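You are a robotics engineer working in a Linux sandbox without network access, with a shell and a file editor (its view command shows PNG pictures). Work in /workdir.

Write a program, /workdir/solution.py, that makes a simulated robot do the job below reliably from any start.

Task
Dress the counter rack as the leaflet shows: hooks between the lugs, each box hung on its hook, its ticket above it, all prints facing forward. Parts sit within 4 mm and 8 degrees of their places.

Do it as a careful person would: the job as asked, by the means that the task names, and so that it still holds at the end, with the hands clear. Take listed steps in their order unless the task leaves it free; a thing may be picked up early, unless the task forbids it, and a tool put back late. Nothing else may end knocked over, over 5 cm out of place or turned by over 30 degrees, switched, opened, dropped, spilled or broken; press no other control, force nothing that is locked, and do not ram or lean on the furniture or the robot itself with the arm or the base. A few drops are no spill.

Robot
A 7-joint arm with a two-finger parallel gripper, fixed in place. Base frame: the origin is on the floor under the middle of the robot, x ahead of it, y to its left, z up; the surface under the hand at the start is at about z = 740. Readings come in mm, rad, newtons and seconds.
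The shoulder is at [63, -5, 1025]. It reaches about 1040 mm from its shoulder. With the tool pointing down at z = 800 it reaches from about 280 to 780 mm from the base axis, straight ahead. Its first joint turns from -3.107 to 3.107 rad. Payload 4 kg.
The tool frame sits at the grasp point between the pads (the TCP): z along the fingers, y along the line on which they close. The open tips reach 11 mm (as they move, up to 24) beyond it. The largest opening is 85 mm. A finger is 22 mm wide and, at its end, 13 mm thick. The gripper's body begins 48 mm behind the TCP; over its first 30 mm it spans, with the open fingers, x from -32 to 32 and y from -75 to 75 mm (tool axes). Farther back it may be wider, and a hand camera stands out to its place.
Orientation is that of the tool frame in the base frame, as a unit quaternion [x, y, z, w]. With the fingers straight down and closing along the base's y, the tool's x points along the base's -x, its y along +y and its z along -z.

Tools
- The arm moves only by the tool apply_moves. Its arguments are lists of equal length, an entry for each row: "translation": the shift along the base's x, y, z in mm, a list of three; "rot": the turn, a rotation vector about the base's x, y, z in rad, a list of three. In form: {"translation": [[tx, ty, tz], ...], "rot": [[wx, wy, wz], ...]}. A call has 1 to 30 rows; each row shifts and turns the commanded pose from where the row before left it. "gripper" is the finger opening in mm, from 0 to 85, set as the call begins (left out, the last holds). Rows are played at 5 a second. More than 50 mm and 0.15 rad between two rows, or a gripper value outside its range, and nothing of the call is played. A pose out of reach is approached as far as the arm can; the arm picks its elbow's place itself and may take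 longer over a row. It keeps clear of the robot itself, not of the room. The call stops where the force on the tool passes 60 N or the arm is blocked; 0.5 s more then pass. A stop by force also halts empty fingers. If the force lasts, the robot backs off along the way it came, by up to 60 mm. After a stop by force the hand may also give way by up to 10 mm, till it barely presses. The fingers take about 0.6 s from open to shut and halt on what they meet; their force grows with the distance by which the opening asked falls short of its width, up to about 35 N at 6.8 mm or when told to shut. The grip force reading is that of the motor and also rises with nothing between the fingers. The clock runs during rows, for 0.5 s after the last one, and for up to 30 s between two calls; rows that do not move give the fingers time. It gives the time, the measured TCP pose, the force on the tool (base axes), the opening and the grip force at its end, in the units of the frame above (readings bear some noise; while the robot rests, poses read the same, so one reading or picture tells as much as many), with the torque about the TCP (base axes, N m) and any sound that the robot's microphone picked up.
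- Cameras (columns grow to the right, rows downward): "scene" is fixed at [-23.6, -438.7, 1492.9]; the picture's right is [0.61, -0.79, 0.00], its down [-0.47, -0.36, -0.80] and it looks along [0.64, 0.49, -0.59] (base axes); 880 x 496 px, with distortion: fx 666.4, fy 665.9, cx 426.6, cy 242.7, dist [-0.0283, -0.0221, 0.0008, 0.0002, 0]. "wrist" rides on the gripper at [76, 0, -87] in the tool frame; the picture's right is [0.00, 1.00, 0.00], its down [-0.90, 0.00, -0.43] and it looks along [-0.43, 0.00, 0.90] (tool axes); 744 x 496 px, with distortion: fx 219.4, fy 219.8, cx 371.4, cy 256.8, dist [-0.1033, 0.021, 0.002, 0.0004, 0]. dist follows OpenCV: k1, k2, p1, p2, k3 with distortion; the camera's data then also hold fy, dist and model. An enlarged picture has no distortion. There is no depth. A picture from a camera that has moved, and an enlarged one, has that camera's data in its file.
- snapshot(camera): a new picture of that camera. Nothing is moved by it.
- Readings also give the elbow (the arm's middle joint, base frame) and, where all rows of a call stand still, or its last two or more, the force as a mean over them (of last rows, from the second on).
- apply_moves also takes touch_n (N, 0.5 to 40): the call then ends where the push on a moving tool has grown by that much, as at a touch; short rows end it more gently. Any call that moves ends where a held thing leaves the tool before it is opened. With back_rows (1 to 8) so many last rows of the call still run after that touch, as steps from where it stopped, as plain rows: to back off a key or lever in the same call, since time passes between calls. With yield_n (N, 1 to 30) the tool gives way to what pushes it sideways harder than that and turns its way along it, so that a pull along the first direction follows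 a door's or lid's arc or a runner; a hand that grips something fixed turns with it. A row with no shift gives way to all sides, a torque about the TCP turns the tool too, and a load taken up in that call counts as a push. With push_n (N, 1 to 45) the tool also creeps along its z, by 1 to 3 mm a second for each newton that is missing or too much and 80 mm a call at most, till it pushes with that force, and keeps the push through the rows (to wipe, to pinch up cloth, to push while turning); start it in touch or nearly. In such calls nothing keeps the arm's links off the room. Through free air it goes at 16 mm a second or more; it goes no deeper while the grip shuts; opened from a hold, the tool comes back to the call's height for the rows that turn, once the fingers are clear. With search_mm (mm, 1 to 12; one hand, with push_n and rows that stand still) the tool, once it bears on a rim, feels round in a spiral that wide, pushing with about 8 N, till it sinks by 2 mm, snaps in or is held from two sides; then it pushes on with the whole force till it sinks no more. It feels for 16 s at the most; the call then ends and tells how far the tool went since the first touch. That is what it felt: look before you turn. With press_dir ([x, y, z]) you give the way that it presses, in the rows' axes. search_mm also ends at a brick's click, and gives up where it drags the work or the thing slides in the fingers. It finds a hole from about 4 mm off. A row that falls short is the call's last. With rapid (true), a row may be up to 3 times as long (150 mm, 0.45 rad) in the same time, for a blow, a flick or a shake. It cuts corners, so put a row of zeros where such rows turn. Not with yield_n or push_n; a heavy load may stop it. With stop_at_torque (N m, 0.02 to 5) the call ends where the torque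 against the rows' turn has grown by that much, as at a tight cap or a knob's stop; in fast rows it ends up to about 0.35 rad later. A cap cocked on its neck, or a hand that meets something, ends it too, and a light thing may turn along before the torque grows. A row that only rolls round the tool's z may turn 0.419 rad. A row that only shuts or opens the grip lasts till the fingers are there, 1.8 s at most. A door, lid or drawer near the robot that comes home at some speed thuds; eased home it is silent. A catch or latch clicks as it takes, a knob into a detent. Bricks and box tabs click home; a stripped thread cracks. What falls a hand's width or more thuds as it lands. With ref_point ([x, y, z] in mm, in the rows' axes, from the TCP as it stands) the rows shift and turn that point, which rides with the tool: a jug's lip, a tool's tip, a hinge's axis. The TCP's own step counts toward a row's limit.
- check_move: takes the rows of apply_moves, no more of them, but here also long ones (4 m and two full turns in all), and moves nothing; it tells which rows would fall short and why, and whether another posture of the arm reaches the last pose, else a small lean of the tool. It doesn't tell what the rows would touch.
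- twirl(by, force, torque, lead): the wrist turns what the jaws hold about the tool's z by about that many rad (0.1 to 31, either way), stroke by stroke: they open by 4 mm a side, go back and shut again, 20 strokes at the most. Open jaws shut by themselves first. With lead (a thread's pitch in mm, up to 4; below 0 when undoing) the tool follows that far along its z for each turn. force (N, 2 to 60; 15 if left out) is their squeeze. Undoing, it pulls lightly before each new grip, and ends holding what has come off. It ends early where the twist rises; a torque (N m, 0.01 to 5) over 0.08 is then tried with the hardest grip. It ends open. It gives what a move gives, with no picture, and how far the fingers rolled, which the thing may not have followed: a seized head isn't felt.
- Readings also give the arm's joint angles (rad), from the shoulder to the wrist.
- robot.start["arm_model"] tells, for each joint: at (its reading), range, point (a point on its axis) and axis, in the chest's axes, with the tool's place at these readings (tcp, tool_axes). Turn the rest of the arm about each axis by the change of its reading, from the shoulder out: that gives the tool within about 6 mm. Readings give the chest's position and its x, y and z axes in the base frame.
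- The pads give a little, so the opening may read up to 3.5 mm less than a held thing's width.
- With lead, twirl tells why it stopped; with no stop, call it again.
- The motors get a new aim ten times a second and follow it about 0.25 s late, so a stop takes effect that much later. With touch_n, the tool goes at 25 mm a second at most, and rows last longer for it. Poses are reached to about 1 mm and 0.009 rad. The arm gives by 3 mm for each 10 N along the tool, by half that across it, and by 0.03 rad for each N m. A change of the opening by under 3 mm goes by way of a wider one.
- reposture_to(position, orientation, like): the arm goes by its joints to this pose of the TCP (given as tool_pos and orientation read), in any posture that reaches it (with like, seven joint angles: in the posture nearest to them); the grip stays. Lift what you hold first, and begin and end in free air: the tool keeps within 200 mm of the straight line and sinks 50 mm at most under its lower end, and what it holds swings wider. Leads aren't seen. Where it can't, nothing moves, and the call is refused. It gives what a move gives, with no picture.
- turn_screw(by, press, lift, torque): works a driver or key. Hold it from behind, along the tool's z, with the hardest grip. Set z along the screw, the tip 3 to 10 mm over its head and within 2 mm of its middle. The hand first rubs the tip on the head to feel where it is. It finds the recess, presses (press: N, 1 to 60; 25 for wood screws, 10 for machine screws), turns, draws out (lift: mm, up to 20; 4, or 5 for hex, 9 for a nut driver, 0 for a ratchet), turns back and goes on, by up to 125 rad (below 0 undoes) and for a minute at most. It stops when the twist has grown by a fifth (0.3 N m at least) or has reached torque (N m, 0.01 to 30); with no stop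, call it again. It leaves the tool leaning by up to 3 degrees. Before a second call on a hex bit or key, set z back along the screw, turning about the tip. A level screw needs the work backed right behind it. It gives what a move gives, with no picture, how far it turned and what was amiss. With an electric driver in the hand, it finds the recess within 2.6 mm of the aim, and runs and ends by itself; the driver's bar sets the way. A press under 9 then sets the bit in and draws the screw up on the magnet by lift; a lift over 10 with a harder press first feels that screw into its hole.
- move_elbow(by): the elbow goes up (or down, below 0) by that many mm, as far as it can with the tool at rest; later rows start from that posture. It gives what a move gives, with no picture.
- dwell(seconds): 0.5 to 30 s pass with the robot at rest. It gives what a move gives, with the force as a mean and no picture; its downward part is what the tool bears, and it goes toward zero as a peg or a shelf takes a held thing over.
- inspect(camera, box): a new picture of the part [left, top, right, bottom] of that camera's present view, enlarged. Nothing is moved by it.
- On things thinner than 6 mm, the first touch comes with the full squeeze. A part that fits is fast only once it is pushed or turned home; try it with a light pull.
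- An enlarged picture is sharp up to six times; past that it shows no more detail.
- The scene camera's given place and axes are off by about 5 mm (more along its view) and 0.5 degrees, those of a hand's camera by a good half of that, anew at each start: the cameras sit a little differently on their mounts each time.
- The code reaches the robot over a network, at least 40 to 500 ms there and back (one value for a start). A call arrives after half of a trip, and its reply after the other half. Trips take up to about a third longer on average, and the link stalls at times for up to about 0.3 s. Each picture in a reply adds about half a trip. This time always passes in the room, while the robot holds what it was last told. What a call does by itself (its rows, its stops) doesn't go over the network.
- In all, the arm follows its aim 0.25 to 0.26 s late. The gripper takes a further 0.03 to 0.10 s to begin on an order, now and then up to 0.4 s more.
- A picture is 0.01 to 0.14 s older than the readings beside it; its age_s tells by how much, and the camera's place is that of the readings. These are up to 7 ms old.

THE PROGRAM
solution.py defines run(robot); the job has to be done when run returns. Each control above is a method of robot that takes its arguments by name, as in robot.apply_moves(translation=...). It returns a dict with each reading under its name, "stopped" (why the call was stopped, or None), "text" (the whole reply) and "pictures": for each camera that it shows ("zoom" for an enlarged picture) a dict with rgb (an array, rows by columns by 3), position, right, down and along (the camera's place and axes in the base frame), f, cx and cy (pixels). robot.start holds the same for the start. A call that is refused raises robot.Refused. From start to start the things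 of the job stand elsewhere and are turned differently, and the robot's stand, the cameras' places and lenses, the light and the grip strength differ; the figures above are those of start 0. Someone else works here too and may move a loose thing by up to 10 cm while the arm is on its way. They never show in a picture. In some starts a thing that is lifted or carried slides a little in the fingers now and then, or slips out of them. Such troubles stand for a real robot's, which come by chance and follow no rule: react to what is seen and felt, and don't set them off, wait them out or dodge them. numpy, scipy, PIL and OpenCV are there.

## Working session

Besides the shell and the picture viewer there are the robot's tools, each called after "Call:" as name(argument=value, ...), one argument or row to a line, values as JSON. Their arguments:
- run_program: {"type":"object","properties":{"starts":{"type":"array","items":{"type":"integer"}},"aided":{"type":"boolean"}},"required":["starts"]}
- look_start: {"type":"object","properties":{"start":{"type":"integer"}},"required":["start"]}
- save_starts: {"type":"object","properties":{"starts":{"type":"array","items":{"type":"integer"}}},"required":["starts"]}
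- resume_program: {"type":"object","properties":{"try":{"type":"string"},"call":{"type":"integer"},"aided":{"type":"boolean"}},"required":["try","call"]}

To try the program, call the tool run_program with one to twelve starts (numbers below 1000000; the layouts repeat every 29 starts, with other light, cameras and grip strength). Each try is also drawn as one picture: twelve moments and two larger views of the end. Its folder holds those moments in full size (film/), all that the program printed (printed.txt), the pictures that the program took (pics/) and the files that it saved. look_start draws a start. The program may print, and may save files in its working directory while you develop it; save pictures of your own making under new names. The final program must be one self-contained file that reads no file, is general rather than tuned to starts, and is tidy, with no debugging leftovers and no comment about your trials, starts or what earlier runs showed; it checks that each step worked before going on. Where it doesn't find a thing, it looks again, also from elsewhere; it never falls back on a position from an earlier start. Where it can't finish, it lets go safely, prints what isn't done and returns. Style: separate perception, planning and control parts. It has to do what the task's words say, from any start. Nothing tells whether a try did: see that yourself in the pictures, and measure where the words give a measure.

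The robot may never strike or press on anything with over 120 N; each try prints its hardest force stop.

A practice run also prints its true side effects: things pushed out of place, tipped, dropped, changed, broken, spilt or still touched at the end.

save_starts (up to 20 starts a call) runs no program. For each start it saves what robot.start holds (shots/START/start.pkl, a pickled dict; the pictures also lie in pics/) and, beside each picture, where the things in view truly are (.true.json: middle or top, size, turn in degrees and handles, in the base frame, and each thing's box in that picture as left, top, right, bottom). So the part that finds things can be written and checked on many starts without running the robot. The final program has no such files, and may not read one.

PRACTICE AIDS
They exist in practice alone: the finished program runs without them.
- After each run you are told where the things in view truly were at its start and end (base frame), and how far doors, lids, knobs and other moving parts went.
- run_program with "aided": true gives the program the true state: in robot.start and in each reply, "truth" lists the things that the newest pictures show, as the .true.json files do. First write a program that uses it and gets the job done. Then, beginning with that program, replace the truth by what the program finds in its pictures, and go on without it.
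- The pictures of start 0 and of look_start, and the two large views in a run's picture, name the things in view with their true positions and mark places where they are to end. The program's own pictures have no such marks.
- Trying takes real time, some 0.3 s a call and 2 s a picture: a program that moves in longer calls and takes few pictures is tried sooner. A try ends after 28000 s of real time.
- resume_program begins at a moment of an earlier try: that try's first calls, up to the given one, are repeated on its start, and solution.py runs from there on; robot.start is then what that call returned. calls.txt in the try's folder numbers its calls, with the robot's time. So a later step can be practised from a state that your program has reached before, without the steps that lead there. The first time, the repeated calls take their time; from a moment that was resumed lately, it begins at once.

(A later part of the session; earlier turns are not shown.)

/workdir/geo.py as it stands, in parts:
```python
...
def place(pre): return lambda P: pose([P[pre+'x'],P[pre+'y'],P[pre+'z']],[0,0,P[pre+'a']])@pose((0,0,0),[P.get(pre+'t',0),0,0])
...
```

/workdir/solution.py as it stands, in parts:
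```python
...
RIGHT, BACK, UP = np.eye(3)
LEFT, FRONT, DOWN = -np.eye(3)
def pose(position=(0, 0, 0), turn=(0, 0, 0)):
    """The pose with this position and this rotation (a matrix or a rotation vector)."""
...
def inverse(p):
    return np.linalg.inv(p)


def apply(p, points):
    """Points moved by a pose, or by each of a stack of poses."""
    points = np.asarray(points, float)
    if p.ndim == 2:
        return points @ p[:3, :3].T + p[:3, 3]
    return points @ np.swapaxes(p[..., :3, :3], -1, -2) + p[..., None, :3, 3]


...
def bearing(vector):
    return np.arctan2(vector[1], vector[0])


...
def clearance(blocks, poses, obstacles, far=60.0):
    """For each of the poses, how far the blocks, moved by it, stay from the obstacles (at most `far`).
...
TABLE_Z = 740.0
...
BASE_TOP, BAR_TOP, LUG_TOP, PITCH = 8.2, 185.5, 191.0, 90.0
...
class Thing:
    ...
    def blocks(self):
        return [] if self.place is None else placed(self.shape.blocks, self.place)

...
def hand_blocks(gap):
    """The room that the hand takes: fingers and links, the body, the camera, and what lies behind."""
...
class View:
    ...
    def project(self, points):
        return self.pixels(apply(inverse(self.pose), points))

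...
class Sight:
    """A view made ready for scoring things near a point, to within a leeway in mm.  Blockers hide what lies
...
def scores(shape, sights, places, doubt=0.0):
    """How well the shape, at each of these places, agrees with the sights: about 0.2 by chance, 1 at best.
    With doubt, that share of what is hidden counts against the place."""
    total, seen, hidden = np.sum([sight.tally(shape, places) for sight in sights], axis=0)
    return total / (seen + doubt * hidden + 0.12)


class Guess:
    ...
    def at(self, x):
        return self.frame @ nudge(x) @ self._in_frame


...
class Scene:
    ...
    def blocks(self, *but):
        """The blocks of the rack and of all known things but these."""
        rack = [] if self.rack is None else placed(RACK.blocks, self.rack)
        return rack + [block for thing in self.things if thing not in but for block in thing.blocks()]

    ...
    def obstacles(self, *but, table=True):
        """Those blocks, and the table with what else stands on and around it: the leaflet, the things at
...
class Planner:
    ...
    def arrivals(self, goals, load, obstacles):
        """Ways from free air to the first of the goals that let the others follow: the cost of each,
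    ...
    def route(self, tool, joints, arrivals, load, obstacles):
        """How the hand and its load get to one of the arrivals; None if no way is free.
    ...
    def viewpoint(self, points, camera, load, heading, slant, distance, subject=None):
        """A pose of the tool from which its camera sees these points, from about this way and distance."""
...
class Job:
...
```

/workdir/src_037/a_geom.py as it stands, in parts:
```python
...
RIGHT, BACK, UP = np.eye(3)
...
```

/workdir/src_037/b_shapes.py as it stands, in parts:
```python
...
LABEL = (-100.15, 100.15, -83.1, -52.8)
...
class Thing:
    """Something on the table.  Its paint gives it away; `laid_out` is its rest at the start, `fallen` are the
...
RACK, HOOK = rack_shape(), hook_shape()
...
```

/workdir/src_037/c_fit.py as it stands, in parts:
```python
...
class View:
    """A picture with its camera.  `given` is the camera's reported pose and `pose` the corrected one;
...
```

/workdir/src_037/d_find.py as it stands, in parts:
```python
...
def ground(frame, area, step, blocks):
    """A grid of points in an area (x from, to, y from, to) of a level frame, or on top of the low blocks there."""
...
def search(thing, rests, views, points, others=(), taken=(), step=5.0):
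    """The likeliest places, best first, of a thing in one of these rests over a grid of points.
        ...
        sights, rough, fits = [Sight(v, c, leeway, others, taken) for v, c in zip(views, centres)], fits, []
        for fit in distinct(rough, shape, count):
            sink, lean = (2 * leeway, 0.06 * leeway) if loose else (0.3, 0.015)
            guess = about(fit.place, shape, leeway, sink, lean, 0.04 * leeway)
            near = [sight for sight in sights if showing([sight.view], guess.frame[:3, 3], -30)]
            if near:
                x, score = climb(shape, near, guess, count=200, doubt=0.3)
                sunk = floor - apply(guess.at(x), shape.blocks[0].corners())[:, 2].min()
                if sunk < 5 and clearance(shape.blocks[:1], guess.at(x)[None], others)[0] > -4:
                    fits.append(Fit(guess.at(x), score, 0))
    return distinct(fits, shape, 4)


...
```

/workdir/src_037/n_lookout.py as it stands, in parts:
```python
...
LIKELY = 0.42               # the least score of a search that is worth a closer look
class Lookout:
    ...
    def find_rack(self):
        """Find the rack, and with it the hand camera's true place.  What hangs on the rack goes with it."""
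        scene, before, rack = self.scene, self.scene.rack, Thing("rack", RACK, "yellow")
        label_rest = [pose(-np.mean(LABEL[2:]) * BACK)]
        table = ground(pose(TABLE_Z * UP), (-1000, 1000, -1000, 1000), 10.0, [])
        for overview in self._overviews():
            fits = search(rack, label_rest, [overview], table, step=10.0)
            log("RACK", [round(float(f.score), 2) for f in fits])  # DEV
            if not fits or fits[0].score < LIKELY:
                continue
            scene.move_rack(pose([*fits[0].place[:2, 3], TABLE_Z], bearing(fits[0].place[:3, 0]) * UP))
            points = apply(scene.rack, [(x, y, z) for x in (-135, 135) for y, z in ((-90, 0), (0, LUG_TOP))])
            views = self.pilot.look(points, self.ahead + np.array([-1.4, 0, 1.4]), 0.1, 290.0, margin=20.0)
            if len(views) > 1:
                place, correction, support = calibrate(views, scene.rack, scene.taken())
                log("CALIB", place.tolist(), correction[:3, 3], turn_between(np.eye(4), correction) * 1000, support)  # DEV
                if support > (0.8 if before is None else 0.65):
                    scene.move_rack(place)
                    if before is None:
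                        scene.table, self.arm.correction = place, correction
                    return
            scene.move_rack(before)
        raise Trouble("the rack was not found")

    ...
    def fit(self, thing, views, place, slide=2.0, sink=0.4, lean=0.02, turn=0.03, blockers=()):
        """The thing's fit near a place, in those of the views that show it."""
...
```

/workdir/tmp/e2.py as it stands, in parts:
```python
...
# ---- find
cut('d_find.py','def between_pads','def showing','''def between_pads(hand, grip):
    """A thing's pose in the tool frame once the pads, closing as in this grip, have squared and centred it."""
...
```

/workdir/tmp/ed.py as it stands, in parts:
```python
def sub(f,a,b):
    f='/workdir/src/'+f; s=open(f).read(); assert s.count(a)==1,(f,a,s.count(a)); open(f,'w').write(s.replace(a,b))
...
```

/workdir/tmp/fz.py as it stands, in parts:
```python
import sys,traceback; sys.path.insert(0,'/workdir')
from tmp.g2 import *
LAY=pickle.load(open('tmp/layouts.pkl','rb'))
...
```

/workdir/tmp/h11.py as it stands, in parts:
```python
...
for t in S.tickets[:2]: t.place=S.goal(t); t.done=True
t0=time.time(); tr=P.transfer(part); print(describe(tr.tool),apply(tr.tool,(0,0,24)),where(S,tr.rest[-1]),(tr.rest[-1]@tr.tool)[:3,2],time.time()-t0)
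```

Call:
run_program(
  starts=[56,70,73,61],
  aided=false,
)

```text
start 56: the program ran to its end; ended at 961 s after 395 calls; force stops 0; side effects: none; picture: runs/037_start56/film.png
truly, at the start (base frame, mm): display hook middle [740.0, -130.0, 787.0], turned -122.0 degrees; crayon box middle [327.0, -520.0, 797.0], turned -80.0 degrees; hook ticket middle [416.0, -584.0, 770.0], turned -143.0 degrees; display hook middle [712.0, -176.0, 787.0], turned -122.0 degrees; chalk box middle [539.0, -288.0, 793.0], turned 151.0 degrees; hook ticket middle [437.0, -611.0, 770.0], turned -143.0 degrees; display hook middle [684.0, -222.0, 787.0], turned -122.0 degrees; paper clip box middle [429.0, -315.0, 784.0], turned -128.0 degrees; hook ticket middle [393.0, -554.0, 770.0], turned -143.0 degrees; number two tile middle [783.0, 33.0, 776.0], turned -135.0 degrees
truly, at the end (base frame, mm): display hook middle [632.0, -371.0, 915.0], turned -135.0 degrees; crayon box middle [628.0, -367.0, 849.0], turned -135.0 degrees; hook ticket middle [652.0, -392.0, 954.0], turned -135.0 degrees; display hook middle [569.0, -434.0, 915.0], turned -135.0 degrees; chalk box middle [565.0, -429.0, 853.0], turned -135.0 degrees; hook ticket middle [590.0, -455.0, 954.0], turned -135.0 degrees; display hook middle [505.0, -498.0, 915.0], turned -135.0 degrees; paper clip box middle [501.0, -494.0, 862.0], turned -135.0 degrees; hook ticket middle [526.0, -518.0, 954.0], turned -135.0 degrees; counter rack middle [575.0, -441.0, 835.0], turned -135.0 degrees
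A view is left out: no free route
A view is left out: no free route
A view is left out: no free route
The rack is dressed.

start 70: the program ran to its end; ended at 725 s after 370 calls; force stops 0; side effects: none; picture: runs/037_start70/film.png
truly, at the start (base frame, mm): display hook middle [696.0, -192.0, 787.0], turned -121.0 degrees; crayon box middle [330.0, -417.0, 797.0], turned 13.0 degrees; hook ticket middle [340.0, -624.0, 770.0], turned -164.0 degrees; display hook middle [668.0, -239.0, 787.0], turned -121.0 degrees; chalk box middle [511.0, -244.0, 793.0], turned -148.0 degrees; hook ticket middle [350.0, -657.0, 770.0], turned -164.0 degrees; display hook middle [640.0, -285.0, 787.0], turned -121.0 degrees; paper clip box middle [434.0, -404.0, 784.0], turned -164.0 degrees; hook ticket middle [330.0, -588.0, 770.0], turned -164.0 degrees; counter rack middle [540.0, -476.0, 835.0], turned -135.0 degrees
truly, at the end (base frame, mm): display hook middle [596.0, -407.0, 915.0], turned -135.0 degrees; crayon box middle [593.0, -403.0, 849.0], turned -135.0 degrees; hook ticket middle [617.0, -427.0, 954.0], turned -135.0 degrees; display hook middle [469.0, -534.0, 915.0], turned -135.0 degrees; chalk box middle [529.0, -467.0, 853.0], turned -135.0 degrees; hook ticket middle [553.0, -491.0, 954.0], turned -135.0 degrees; display hook middle [532.0, -470.0, 915.0], turned -135.0 degrees; paper clip box middle [465.0, -531.0, 862.0], turned -135.0 degrees; hook ticket middle [489.0, -555.0, 954.0], turned -135.0 degrees; counter rack middle [540.0, -476.0, 835.0], turned -135.0 degrees
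The rack is dressed.

start 73: the program ran to its end; ended at 1520 s after 661 calls; force stops 0; side effects: none; picture: runs/037_start73/film.png
truly, at the start (base frame, mm): display hook middle [107.0, 540.0, 787.0], turned -21.0 degrees; crayon box middle [478.0, 211.0, 797.0], turned -118.0 degrees; hook ticket middle [644.0, 260.0, 770.0], turned -31.0 degrees; display hook middle [157.0, 521.0, 787.0], turned -21.0 degrees; chalk box middle [256.0, 410.0, 793.0], turned 67.0 degrees; hook ticket middle [661.0, 289.0, 770.0], turned -31.0 degrees; display hook middle [208.0, 502.0, 787.0], turned -21.0 degrees; paper clip box middle [338.0, 368.0, 784.0], turned 52.0 degrees; hook ticket middle [624.0, 227.0, 770.0], turned -31.0 degrees; hook holder middle [164.0, 539.0, 768.0], turned -21.0 degrees; number two tile middle [-33.0, 641.0, 776.0], turned -45.0 degrees; number five tile middle [-70.0, 678.0, 776.0], turned -45.0 degrees
truly, at the end (base frame, mm): display hook middle [370.0, 491.0, 915.0], turned -45.0 degrees; crayon box middle [366.0, 488.0, 849.0], turned -45.0 degrees; hook ticket middle [391.0, 512.0, 954.0], turned -45.0 degrees; display hook middle [435.0, 427.0, 915.0], turned -45.0 degrees; chalk box middle [431.0, 423.0, 853.0], turned -45.0 degrees; hook ticket middle [455.0, 447.0, 954.0], turned -45.0 degrees; display hook middle [498.0, 363.0, 915.0], turned -45.0 degrees; paper clip box middle [495.0, 360.0, 862.0], turned -46.0 degrees; hook ticket middle [519.0, 384.0, 954.0], turned -45.0 degrees; counter rack middle [441.0, 434.0, 835.0], turned -45.0 degrees; hook holder middle [165.0, 540.0, 768.0], turned -22.0 degrees
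Looking again: a part slipped from the fingers
Looking again: the green ticket is not as it was seen before
The rack is dressed.

start 61: the program ran to its end; ended at 908 s after 397 calls; force stops 0; side effects: none; picture: runs/037_start61/film.png
truly, at the start (base frame, mm): display hook middle [148.0, 502.0, 787.0], turned -35.0 degrees; crayon box middle [511.0, 74.0, 797.0], turned -58.0 degrees; hook ticket middle [657.0, 187.0, 770.0], turned -13.0 degrees; display hook middle [193.0, 471.0, 787.0], turned -35.0 degrees; chalk box middle [274.0, 255.0, 793.0], turned -51.0 degrees; hook ticket middle [665.0, 220.0, 770.0], turned -13.0 degrees; display hook middle [237.0, 441.0, 787.0], turned -35.0 degrees; paper clip box middle [333.0, 284.0, 784.0], turned -132.0 degrees; hook ticket middle [648.0, 149.0, 770.0], turned -13.0 degrees; pen carton middle [643.0, -127.0, 748.0], turned 39.0 degrees; ticket holder middle [657.0, 186.0, 749.0], turned -13.0 degrees; counter rack middle [441.0, 363.0, 835.0], turned -45.0 degrees
truly, at the end (base frame, mm): display hook middle [371.0, 420.0, 915.0], turned -45.0 degrees; crayon box middle [368.0, 417.0, 849.0], turned -45.0 degrees; hook ticket middle [391.0, 441.0, 954.0], turned -45.0 degrees; display hook middle [435.0, 356.0, 915.0], turned -45.0 degrees; chalk box middle [432.0, 353.0, 853.0], turned -45.0 degrees; hook ticket middle [455.0, 377.0, 954.0], turned -45.0 degrees; display hook middle [498.0, 293.0, 915.0], turned -45.0 degrees; paper clip box middle [495.0, 289.0, 862.0], turned -45.0 degrees; hook ticket middle [519.0, 313.0, 954.0], turned -45.0 degrees; counter rack middle [441.0, 363.0, 835.0], turned -45.0 degrees; hook holder middle [204.0, 489.0, 768.0],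 turned -34.0 degrees
The rack is dressed.
```

View /workdir/runs/037_start73/film.png

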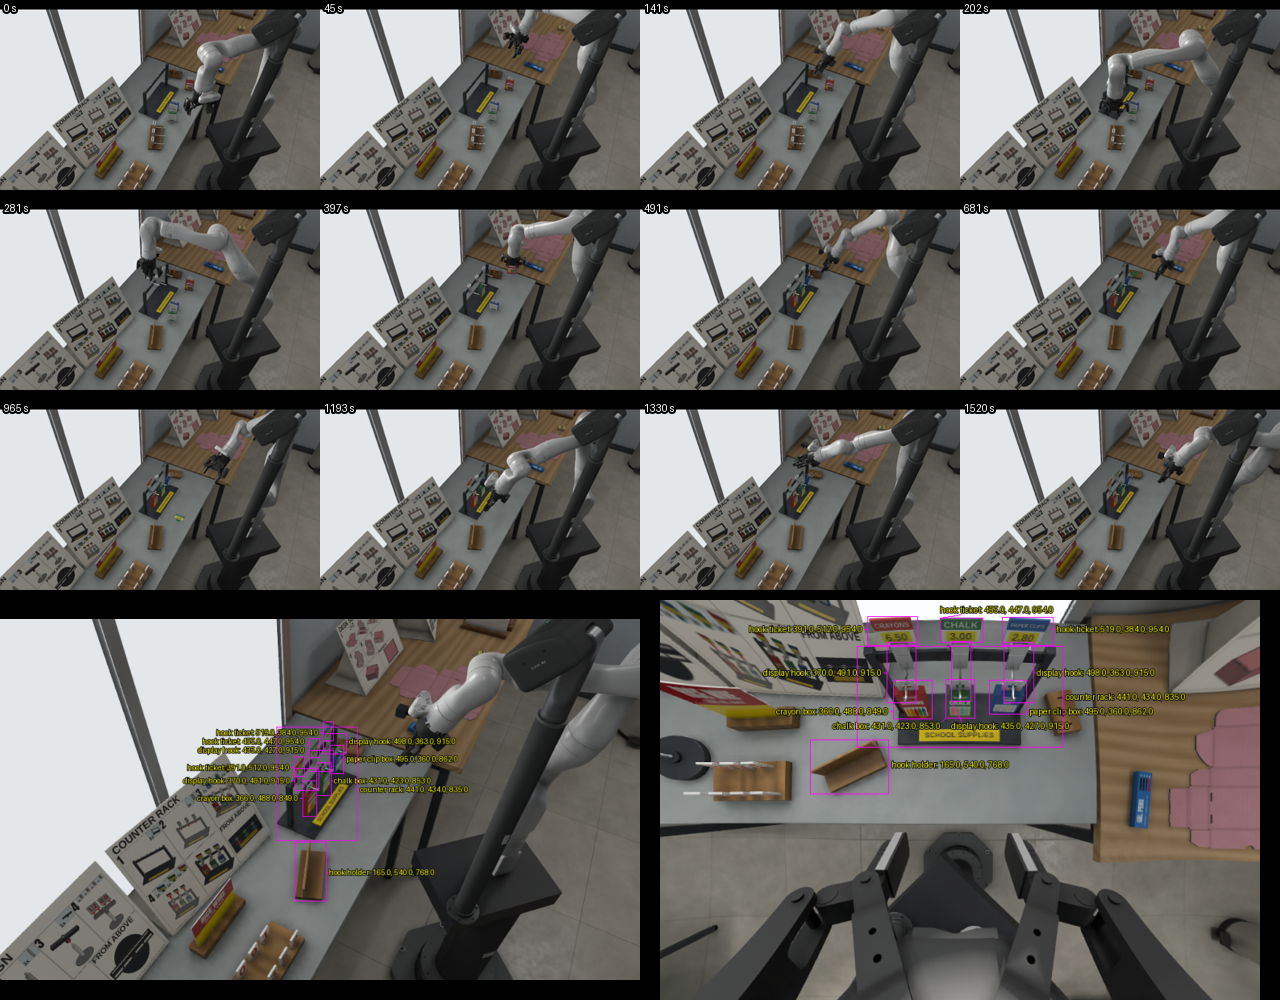

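View /workdir/runs/037_start56/film.png

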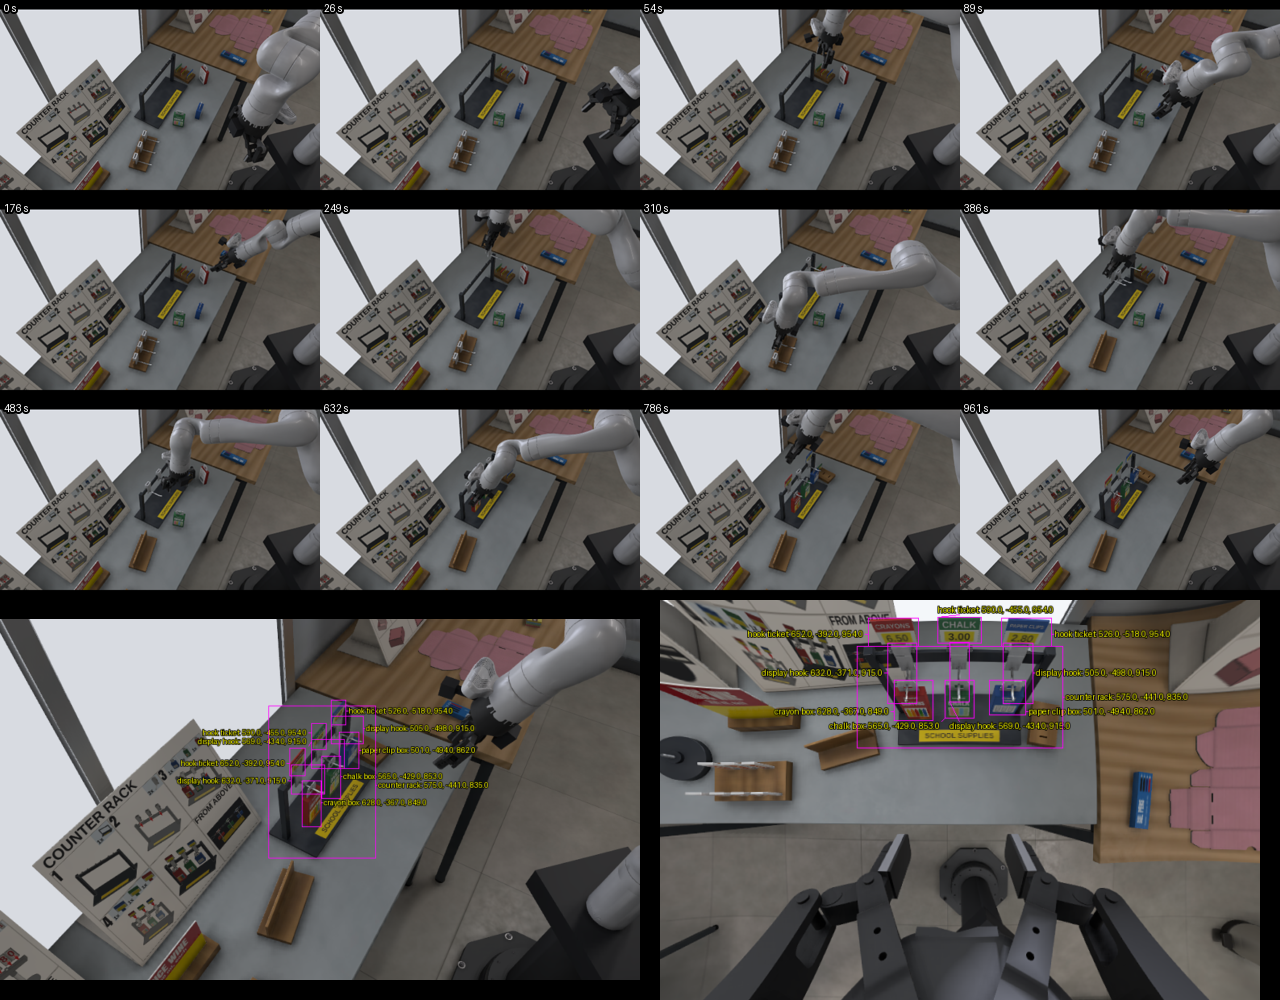

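```bash
cd /workdir; ls runs/037_start56 runs/037_start56/film; grep -n "" runs/037_start56/calls.txt | cut -c1-200 | sed -n 1,60p
```

```text
runs/037_start56:
calls.txt
film
film.png
pics
printed.txt
solution.py

runs/037_start56/film:
00_0s.png
01_26s.png
02_54s.png
03_89s.png
04_176s.png
05_249s.png
06_310s.png
07_386s.png
08_483s.png
09_632s.png
10_786s.png
11_961s.png
1:1 0.5 s snapshot
2:2 13.1 s apply_moves
3:3 18.7 s reposture_to
4:4 23.7 s reposture_to
5:5 25.3 s dwell
6:6 25.9 s inspect
7:7 35.9 s reposture_to
8:8 38.4 s reposture_to
9:9 40.9 s reposture_to
10:10 42.5 s dwell
11:11 43.0 s inspect
12:12 48.1 s reposture_to
13:13 49.7 s dwell
14:14 50.2 s inspect
15:15 54.1 s reposture_to
16:16 57.7 s reposture_to
17:17 59.2 s dwell
18:18 59.7 s inspect
19:19 68.7 s reposture_to
20:20 71.3 s reposture_to
21:21 72.8 s dwell
22:22 73.3 s inspect
23:23 76.1 s reposture_to
24:24 77.6 s dwell
25:25 78.2 s inspect
26:26 81.6 s reposture_to
27:27 83.2 s dwell
28:28 83.8 s inspect
29:29 86.9 s reposture_to
30:30 88.4 s dwell
31:31 88.9 s inspect
32:32 91.2 s reposture_to
33:33 92.8 s dwell
34:34 93.4 s inspect
35:35 127.9 s reposture_to
36:36 129.4 s dwell
37:37 130.0 s inspect
38:38 135.7 s reposture_to
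39:39 140.9 s reposture_to
40:40 146.2 s reposture_to
41:41 147.9 s dwell
42:42 148.4 s inspect
43:43 176.0 s reposture_to
44:44 177.5 s dwell
45:45 178.1 s inspect
46:46 211.4 s reposture_to
47:47 215.4 s reposture_to
48:48 217.7 s apply_moves
49:49 218.8 s apply_moves
50:50 220.4 s dwell
51:51 220.9 s inspect
52:52 223.6 s apply_moves
53:53 226.6 s apply_moves
54:54 228.2 s dwell
55:55 228.7 s inspect
56:56 231.9 s apply_moves
57:57 233.7 s apply_moves
58:58 235.9 s apply_moves
59:59 238.9 s dwell
60:60 240.4 s dwell
```

View /workdir/runs/037_start70/film.png

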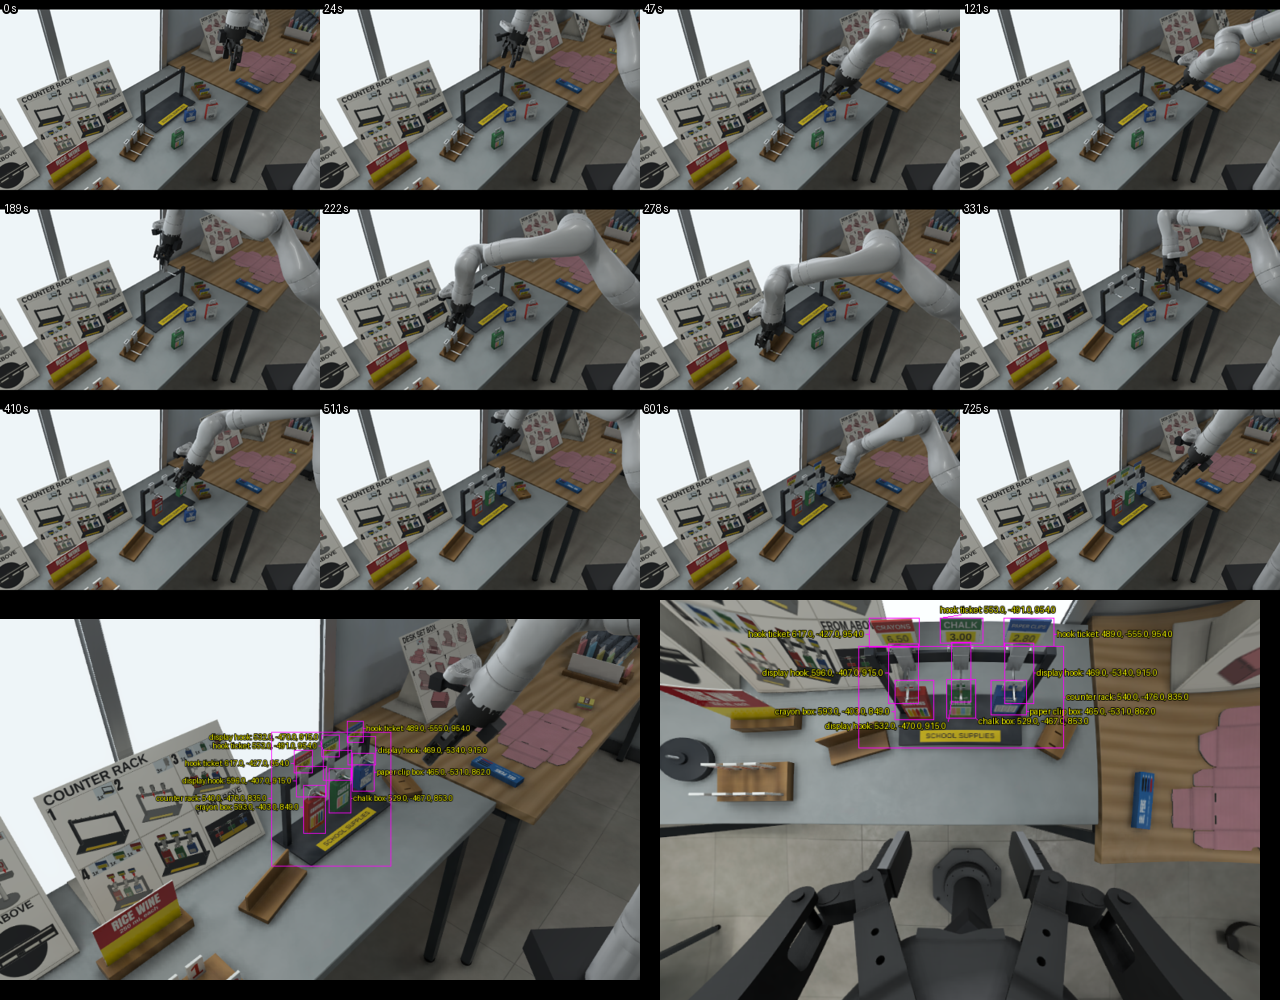

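View /workdir/runs/037_start61/film.png

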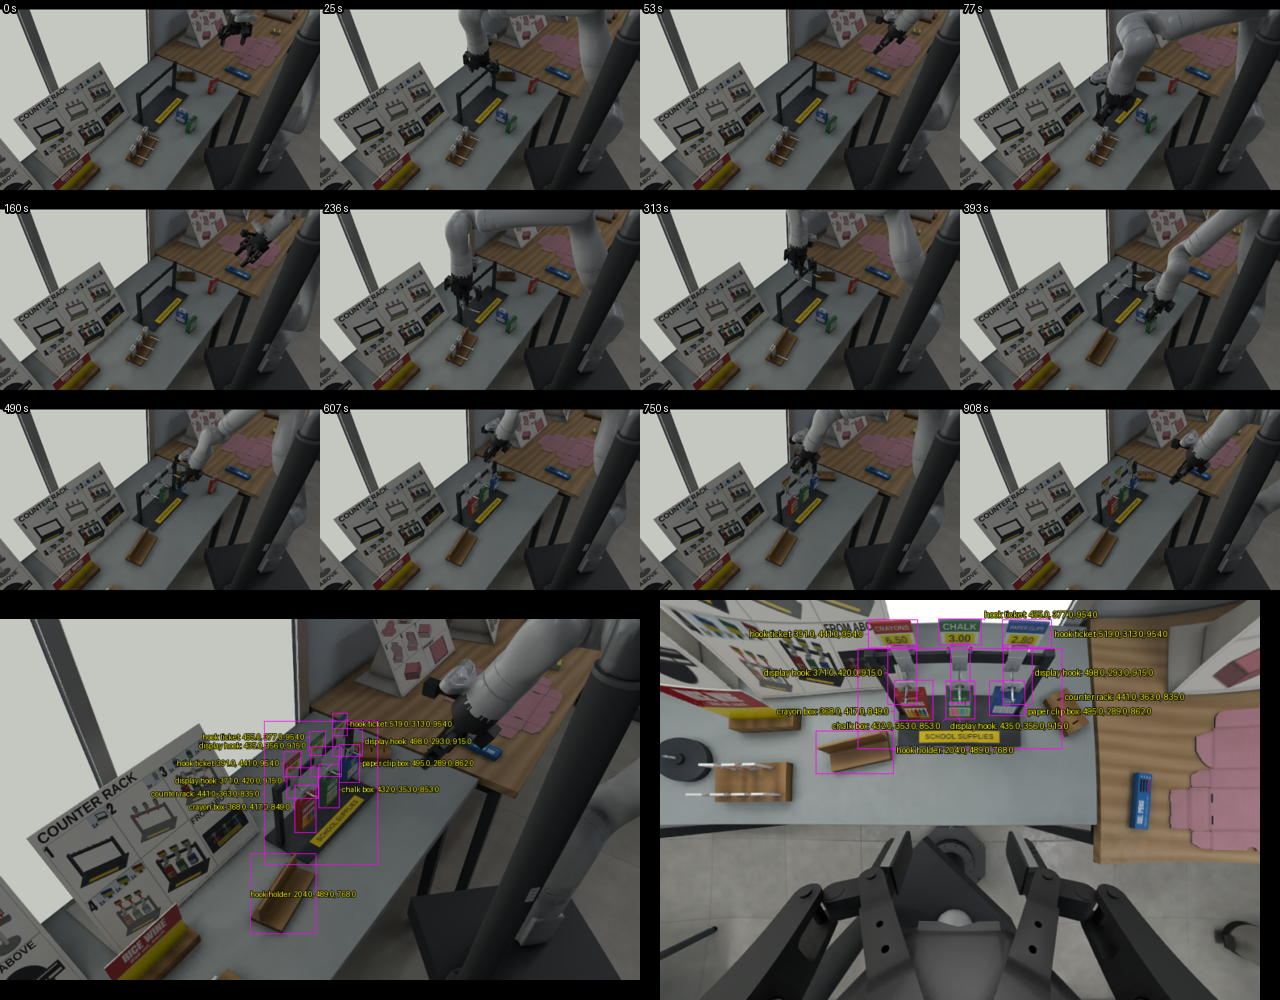

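```bash
cd /workdir && tail -45 runs/037_start56/calls.txt | tr '\n' ';'; echo; ls runs/037_start56/pics | head -40 | tr '\n' ' '; cat runs/037_start56/printed.txt
```

```text
351 840.0 s dwell;352 840.6 s inspect;353 843.5 s apply_moves;354 844.7 s apply_moves;355 846.0 s apply_moves;356 847.2 s apply_moves;357 850.3 s apply_moves;358 851.5 s apply_moves;359 853.3 s apply_moves;360 855.4 s apply_moves;361 857.7 s apply_moves;362 859.2 s dwell;363 859.6 s inspect;364 864.3 s reposture_to;365 867.2 s reposture_to;366 868.8 s dwell;367 869.3 s inspect;368 875.0 s reposture_to;369 878.9 s reposture_to;370 880.4 s dwell;371 880.9 s inspect;372 884.9 s reposture_to;373 888.5 s reposture_to;374 890.1 s dwell;375 890.6 s inspect;376 898.4 s reposture_to;377 901.7 s reposture_to;378 903.2 s dwell;379 903.8 s inspect;380 907.8 s reposture_to;381 911.4 s reposture_to;382 913.1 s dwell;383 913.6 s inspect;384 921.3 s reposture_to;385 924.8 s reposture_to;386 926.3 s dwell;387 926.8 s inspect;388 932.5 s reposture_to;389 937.6 s reposture_to;390 942.8 s reposture_to;391 944.9 s apply_moves;392 946.4 s dwell;393 946.9 s inspect;394 956.3 s reposture_to;395 961.1 s reposture_to;
000_scene.json 000_scene.png 000_wrist.json 000_wrist.png 001_scene.json 001_scene.png 009_zoom.json 009_zoom.png 016_zoom.json 016_zoom.png 020_zoom.json 020_zoom.png 025_zoom.json 025_zoom.png 031_zoom.json 031_zoom.png 035_zoom.json 035_zoom.png 039_zoom.json 039_zoom.png 043_zoom.json 043_zoom.png 046_zoom.json 046_zoom.png 050_zoom.json 050_zoom.png 057_zoom.json 057_zoom.png 061_zoom.json 061_zoom.png 068_zoom.json 068_zoom.png 073_zoom.json 073_zoom.png 080_zoom.json 080_zoom.png 085_zoom.json 085_zoom.png 088_zoom.json 088_zoom.png A view is left out: no free route
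A view is left out: no free route
A view is left out: no free route
The rack is dressed.
```

```bash
cd /workdir && python3 - <<'E'
import cv2,numpy as np
a=[cv2.resize(cv2.imread(f'runs/037_start56/pics/{n}.png'),(640,400)) for n in ('001_scene','009_zoom','016_zoom','020_zoom')]
cv2.imwrite('tmp/m.jpg',np.vstack([np.hstack(a[:2]),np.hstack(a[2:])]))
E
cat runs/037_start56/pics/001_scene.json | head -c 600; ls shots | tr '\n' ' '
```

```text
{"position": [790.7, 270.1, 1673.6], "right": [-0.9725, 0.2329, 0.0], "down": [0.1801, 0.752, -0.634], "along": [-0.1477, -0.6166, -0.7733], "f": 651.9, "cx": 426.6, "cy": 242.7, "fy": 651.4, "dist": [-0.0283, -0.0221, 0.0008, 0.0002, 0], "model": "radial", "age_s": 0.03}0 1 10 11 12 13 14 15 16 17 18 19 2 20 21 22 23 24 25 26 27 28 29 3 30 31 4 5 6 7 8 9 
```

View /workdir/tmp/m.jpg

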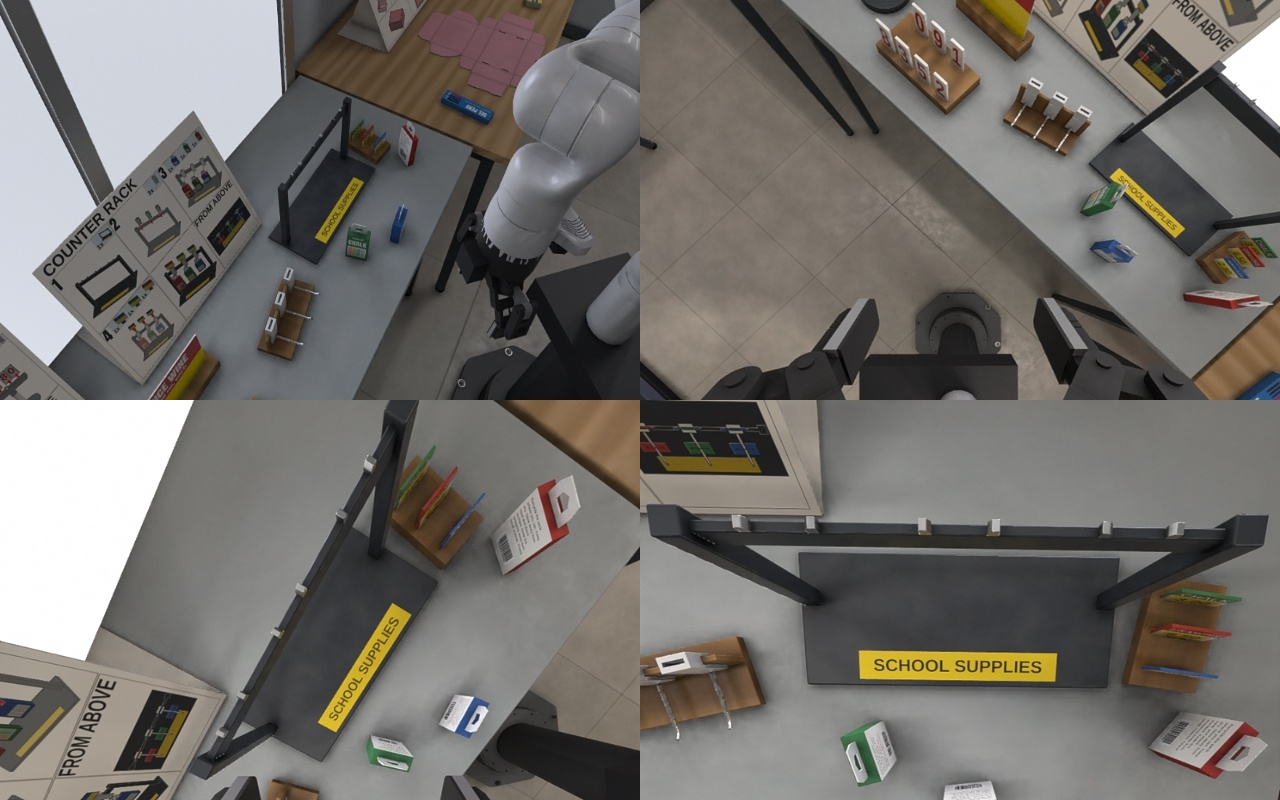

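```bash
cd /workdir && cat > tmp/r1.py <<'E'
import pickle,numpy as np,time,json,glob
import solution as S
from solution import *
class R:
    class Refused(Exception): pass
for n in range(29):
    st=pickle.load(open(f'shots/{n}/start.pkl','rb'))
    r=R(); r.start=st
    job=Job(r); sc=job.scene; arm=job.pilot.arm; pl=job.pilot.planner
    rack=None
    for f in glob.glob(f'shots/{n}/pics/*.true.json'):
        d=json.load(open(f)); d=d if isinstance(d,list) else d.get('things',d.get('truth'))
        for t in d:
            if t['name']=='counter rack': rack=t
    if rack is None: print(n,'no rack truth'); continue
    m=rack.get('middle'); yaw=np.radians(rack['turn'] if 'turn' in rack else rack['turn_deg'])
    P=pose((m[0],m[1],TABLE_Z),yaw*UP)@pose((0,22.5,0))
    sc.rack=P
    pts=apply(P,[(x,y,z) for x in (-135,135) for y,z in ((-90,0),(0,LUG_TOP))])
    out=[]
    for h in (-1.4,0,1.4):
        tool=pl.viewpoint(pts,arm.mount,[],bearing(P[:3,1])+h,0.1,290.)
        load=hand_blocks(85)
        arr=pl.arrivals([tool],load,sc.obstacles())
        out.append(pl.route(arm.tool,arm.joints,arr,load,sc.obstacles()) is not None)
    print(n,apply(inverse(P),arm.tool[:3,3]).round(),out,clearance(load,arm.tool[None],sc.obstacles())[0].round())
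E
python3 - <<'E'
import json,glob
f=sorted(glob.glob('/workdir/shots/27/pics/*.true.json'))[0]; print(open(f).read()[:500])
E
timeout 300 python3 -m tmp.r1
```

```text
{"time_s": 0.0, "things": [{"name": "display hook", "centre": [740.0, -130.0, 787.0], "size": [26.0, 78.0, 51.0], "yaw": -122.0, "tilt": 1, "foot_top_z": [761.0, 813.0], "box": [350, 175, 387, 212]}, {"name": "crayon box", "centre": [327.0, -520.0, 797.0], "size": [54.0, 18.0, 114.0], "yaw": -80.0, "tilt": 0, "foot_top_z": [740.0, 854.0], "box": [505, 387, 557, 458]}, {"name": "hook ticket", "centre": [416.0, -584.0, 770.0], "size": [54.0, 3.0, 50.0], "yaw": -143.0, "tilt": 3, "foot_top_z": [745
0 no rack truth
1 no rack truthTraceback (most recent call last):
  File "<frozen runpy>", line 203, in _run_module_as_main
  File "<frozen runpy>", line 88, in _run_code
  File "/workdir/tmp/r1.py", line 16, in <module>
    m=rack.get('middle'); yaw=np.radians(rack['turn'] if 'turn' in rack else rack['turn_deg'])
                                                                             ~~~~^^^^^^^^^^^^
KeyError: 'turn_deg'
```

```bash
cd /workdir && python3 - <<'E'
s=open('tmp/r1.py').read()
a=s.index("    rack=None"); b=s.index("    sc.rack=P")
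s=s[:a]+'''    t0=time.time()
    rack=Thing("rack", RACK, "yellow"); label_rest = [pose(-np.mean(LABEL[2:]) * BACK)]
    table = ground(pose(TABLE_Z * UP), (-1000, 1000, -1000, 1000), 10.0, [])
    fits=search(rack,label_rest,[View(st['pictures']['scene'])],table,step=10.0)
    if not fits or fits[0].score<LIKELY: print(n,'not found'); continue
    P=pose([*fits[0].place[:2, 3], TABLE_Z], bearing(fits[0].place[:3, 0]) * UP)
'''+s[b:]
s=s.replace("for n in range(29):","import sys\nfor n in map(int,sys.argv[1:]):").replace("print(n,apply","print(n,P[:2,3].round(),np.degrees(bearing(P[:3,0])).round(),round(fits[0].score,2),apply")
open('tmp/r1.py','w').write(s)
E
timeout 300 python3 -m tmp.r1 27; python3 - <<'E'
import json
print(open('/workdir/runs/037_start56/pics/000_wrist.json').read()[:300])
print(open('/workdir/shots/27/pics/000_wrist.json').read()[:300])
E
```

```text
27 [ 600. -457.] -135.0 0.76 [-216. -415.  311.] [True, True, True] 60.0
{"position": [406.4, 24.8, 1177.2], "right": [0.002, 1.0, -0.0009], "down": [0.9022, -0.0014, 0.4313], "along": [0.4313, -0.0016, -0.9022], "f": 219.4, "cx": 371.4, "cy": 256.8, "fy": 219.8, "dist": [-0.1033, 0.021, 0.002, 0.0004, 0], "model": "radial", "age_s": 0.044}
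{"position": [383.1, -9.8, 1137.3], "right": [0.0018, 1.0, 0.0001], "down": [0.902, -0.0018, 0.4317], "along": [0.4317, -0.0007, -0.902], "f": 219.4, "cx": 371.4, "cy": 256.8, "fy": 219.8, "dist": [-0.1033, 0.021, 0.002, 0.0004, 0], "model": "radial", "age_s": 0.111}
```

Call:
save_starts(
  starts=[56],
)

```text
shots/56: start.pkl, pics/000_scene.true.json, pics/000_wrist.true.json
```

```bash
cd /workdir && timeout 300 python3 -m tmp.r1 56; python3 - <<'E'
import pickle
st=pickle.load(open('/workdir/shots/56/start.pkl','rb')); print(st['tool_pos'],st['orientation'],st['joint angles'])
E
```

```text
56 [ 503. -366.] 47.0 0.45 [272. 280. 351.] [False, False, False] -93.0
[482.7, 24.1, 1090.6] [0.0, 1.0, 0.0, 0.001] [-0.703, 0.567, -1.346, 1.377, 0.553, 1.614, 2.567]
```

```bash
cd /workdir && cat > tmp/r2.py <<'E'
import pickle,numpy as np,time,json,glob,sys,cv2
from solution import *
def pic(path):
    d=json.load(open(path[:-4]+'.json')); d['rgb']=cv2.imread(path)[...,::-1].copy(); return d
rack=Thing("rack", RACK, "yellow"); label_rest = [pose(-np.mean(LABEL[2:]) * BACK)]
table = ground(pose(TABLE_Z * UP), (-1000, 1000, -1000, 1000), 10.0, [])
for path in sys.argv[1:]:
    v=View(pic(path))
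    fits=search(rack,label_rest,[v],table,step=10.0)
    print(path,[(f.place[:2,3].round().tolist(),round(np.degrees(bearing(f.place[:3,0]))),round(float(f.score),2)) for f in fits])
    if '56' in path:
        P=pose((575,-441,740),np.radians(-135)*UP)@pose((0,22.5,0))
        for lee in (10,6,3,1.5):
            print(lee,scores(RACK,[Sight(v,P[:3,3],lee)],P[None],0.3))
        im=v.rgb.copy()
        for q,c in ((P,(0,255,0)),(fits[0].place,(255,0,0))):
            for p in v.project(apply(q,RACK.marks[:,:3])): cv2.circle(im,tuple(int(a) for a in p),0,c,-1)
        cv2.imwrite('tmp/m.jpg',cv2.resize(im[80:360,330:620,::-1],None,fx=3,fy=3))
E
python3 -m tmp.r2 runs/037_start56/pics/001_scene.png shots/56/pics/000_scene.png
```

```text
runs/037_start56/pics/001_scene.png [([503.0, -365.0], 47, 0.46)]
10 [0.58156321]
6 [0.51955427]
3 [0.4248934]
1.5 [0.42919106]
shots/56/pics/000_scene.png [([503.0, -366.0], 47, 0.45)]
10 [0.57812827]
6 [0.51969853]
3 [0.42473759]
1.5 [0.42861822]
```

View /workdir/tmp/m.jpg

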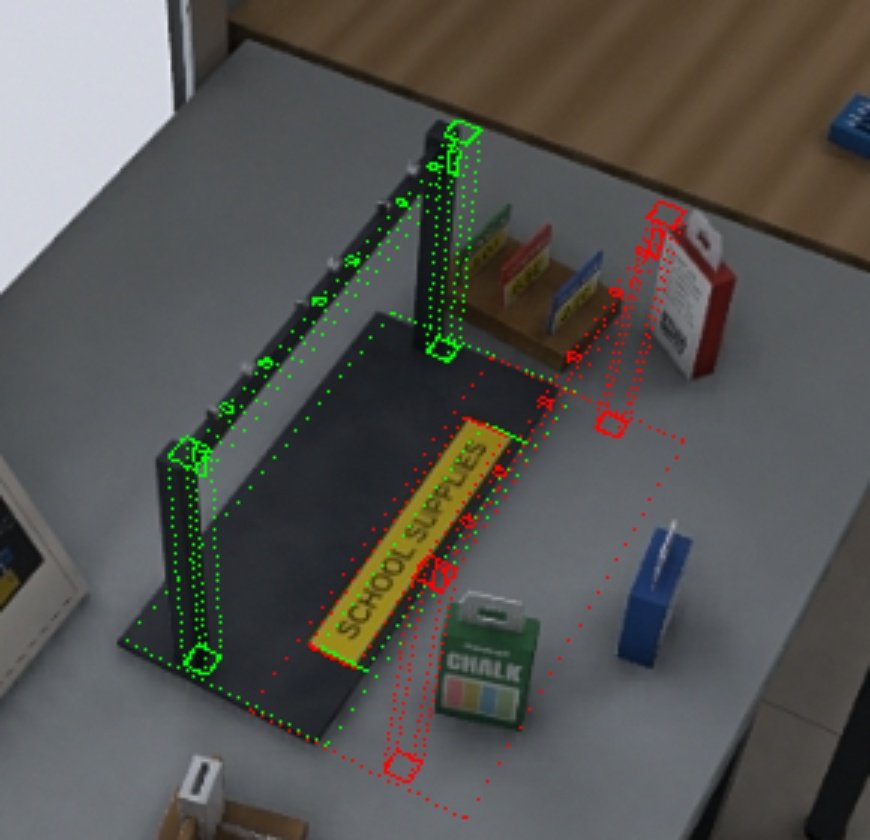

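```bash
cd /workdir && cat tmp/ed.py | head -20; grep -n "sunk < 5" -B3 -A2 src/d_find.py; grep -n "fits = search(rack" -B4 -A6 src/n_lookout.py
cat > tmp/e1.py <<'E'
from tmp.ed import *
sub('d_find.py',"""                if sunk < 5 and clearance(shape.blocks[:1], guess.at(x)[None], others)[0] > -4:
""","""                if thing.kind == "rack" or sunk < 5 and clearance(shape.blocks[:1], guess.at(x)[None], others)[0] > -4:
""")
E
cp solution.py tmp/old_sol.py; python3 -m tmp.e1; python3 build.py final; python3 -m tmp.r2 runs/037_start56/pics/001_scene.png
```

```text
def sub(f,a,b):
    f='/workdir/src/'+f; s=open(f).read(); assert s.count(a)==1,(f,a,s.count(a)); open(f,'w').write(s.replace(a,b))
def cut(f,a,z,b):
    f='/workdir/src/'+f; s=open(f).read(); assert s.count(a)==1,(f,a,s.count(a)); i=s.index(a); j=len(s) if z is None else s.index(z,i+1); open(f,'w').write(s[:i]+b+s[j:])
88-            if near:
89-                x, score = climb(shape, near, guess, count=200, doubt=0.3)
90-                sunk = floor - apply(guess.at(x), shape.blocks[0].corners())[:, 2].min()
91:                if sunk < 5 and clearance(shape.blocks[:1], guess.at(x)[None], others)[0] > -4:
92-                    fits.append(Fit(guess.at(x), score, 0))
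93-    return distinct(fits, shape, 4)
32-        scene, before, rack = self.scene, self.scene.rack, Thing("rack", RACK, "yellow")
33-        label_rest = [pose(-np.mean(LABEL[2:]) * BACK)]
34-        table = ground(pose(TABLE_Z * UP), (-1000, 1000, -1000, 1000), 10.0, [])
35-        for overview in self._overviews():
36:            fits = search(rack, label_rest, [overview], table, step=10.0)
37-            log("RACK", [round(float(f.score), 2) for f in fits])  # DEV
38-            if not fits or fits[0].score < LIKELY:
39-                continue
40-            scene.move_rack(pose([*fits[0].place[:2, 3], TABLE_Z], bearing(fits[0].place[:3, 0]) * UP))
41-            points = apply(scene.rack, [(x, y, z) for x in (-135, 135) for y, z in ((-90, 0), (0, LUG_TOP))])
42-            views = self.pilot.look(points, self.ahead + np.array([-1.4, 0, 1.4]), 0.1, 290.0, margin=20.0)
2121 lines
runs/037_start56/pics/001_scene.png [([597.0, -471.0], -134, 0.76), ([587.0, -501.0], -136, 0.7), ([586.0, -483.0], -133, 0.63), ([583.0, -493.0], -131, 0.61)]
10 [0.58156321]
6 [0.51955427]
3 [0.4248934]
1.5 [0.42919106]
```

```bash
cd /workdir && cat > tmp/e2.py <<'E'
from tmp.ed import *
sub('n_lookout.py',"""            fits = search(rack, label_rest, [overview], table, step=10.0)
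""","""            fits = [fit for fit in search(rack, label_rest, [overview], table, step=10.0)
                    if apply(inverse(fit.place), self.arm.kinematics.shoulder) @ FRONT > 0]
""")
sub('n_lookout.py','''        """Find the rack, and with it the hand camera's true place.  What hangs on the rack goes with it."""''',
'''        """Find the rack, whose front is toward the robot, and with it the hand camera's true place.
        What hangs on the rack goes with it."""''')
E
python3 -m tmp.e2; python3 build.py final; awk 'length>120' solution.py
cat > tmp/r3.py <<'E'
import pickle,numpy as np,time,json,glob,sys,cv2,re
from solution import *
def pic(path):
    d=json.load(open(path[:-4]+'.json')); d['rgb']=cv2.imread(path)[...,::-1].copy(); return d
rack=Thing("rack", RACK, "yellow"); label_rest = [pose(-np.mean(LABEL[2:]) * BACK)]
table = ground(pose(TABLE_Z * UP), (-1000, 1000, -1000, 1000), 10.0, [])
paths={}
for p in sorted(glob.glob('shots/*/pics/000_scene.png')+glob.glob('runs/*/pics/000_scene.png')):
    paths[int(re.search(r'(\d+)/pics',p).group(1))]=p
k=int(sys.argv[1])
for n,path in sorted(paths.items())[k::2]:
    if n>31 and 'runs' not in path: continue
    fits=[f for f in search(rack,label_rest,[View(pic(path))],table,step=10.0) if apply(inverse(f.place),(63,-5,1025))@FRONT>0]
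    print(n%29,n,[(f.place[:2,3].round().astype(int).tolist(),round(np.degrees(bearing(f.place[:3,0]))),round(float(f.score),2)) for f in fits[:1]],flush=True)
E
(timeout 200 python3 -m tmp.r3 0 > tmp/o0.txt & timeout 200 python3 -m tmp.r3 1 > tmp/o1.txt; wait); sort -n tmp/o0.txt tmp/o1.txt | awk '{k=$1; $1=""; a[k]=a[k] $0} END{for(i=0;i<29;i++) print i":"a[i]}'
```

```text
2123 lines
0: 0 [([676, 35], -89, 0.76)] 29 [([724, 11], -91, 0.74)]
1: 1 [([596, 381], -46, 0.76)] 30 [([589, 380], -45, 0.75)]
2: 2 [([442, 456], -45, 0.74)] 31 [([458, 450], -45, 0.77)]
3: 3 [([459, 368], -45, 0.74)] 32 [([470, 364], -45, 0.75)]
4: 33 [([291, -646], 180, 0.76)] 4 [([310, -627], -179, 0.74)]
5: 34 [([689, 1], -90, 0.76)] 5 [([674, 4], -90, 0.76)]
6: 6 [([602, 316], -44, 0.76)]
7: 7 [([638, 187], -89, 0.75)]
8: 8 [([479, -497], -136, 0.83)]
9: 9 [([464, 511], -45, 0.75)]
10: 10 [([617, 298], -45, 0.67)]
11: 11 [([692, -5], -89, 0.76)]
12: 12 [([554, -496], -135, 0.74)]
13: 13 [([411, 482], -45, 0.71)]
14: 14 [([693, 94], -90, 0.74)]
15: 15 [([450, 451], -45, 0.78)]
16: 16 [([677, 151], -90, 0.76)]
17: 17 [([696, 152], -89, 0.73)]
18: 18 [([608, 310], -46, 0.75)]
19: 19 [([512, 385], -44, 0.67)]
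20: 20 [([526, 379], -44, 0.78)]
21: 21 [([846, 84], -90, 0.77)]
22: 22 [([696, 150], -90, 0.76)]
23: 23 [([696, 69], -90, 0.78)]
24: 24 [([692, 152], -90, 0.77)]
25: 25 [([688, -107], -89, 0.76)]
26: 26 [([531, 312], -44, 0.75)]
27: 27 [([600, -457], -135, 0.76)]
28: 28 [([598, 309], -45, 0.76)]
```

```bash
cd /workdir && cp -r src src_038 && cp solution.py tmp/final_038.py && grep -c "DEV" solution.py
```

```text
0
```

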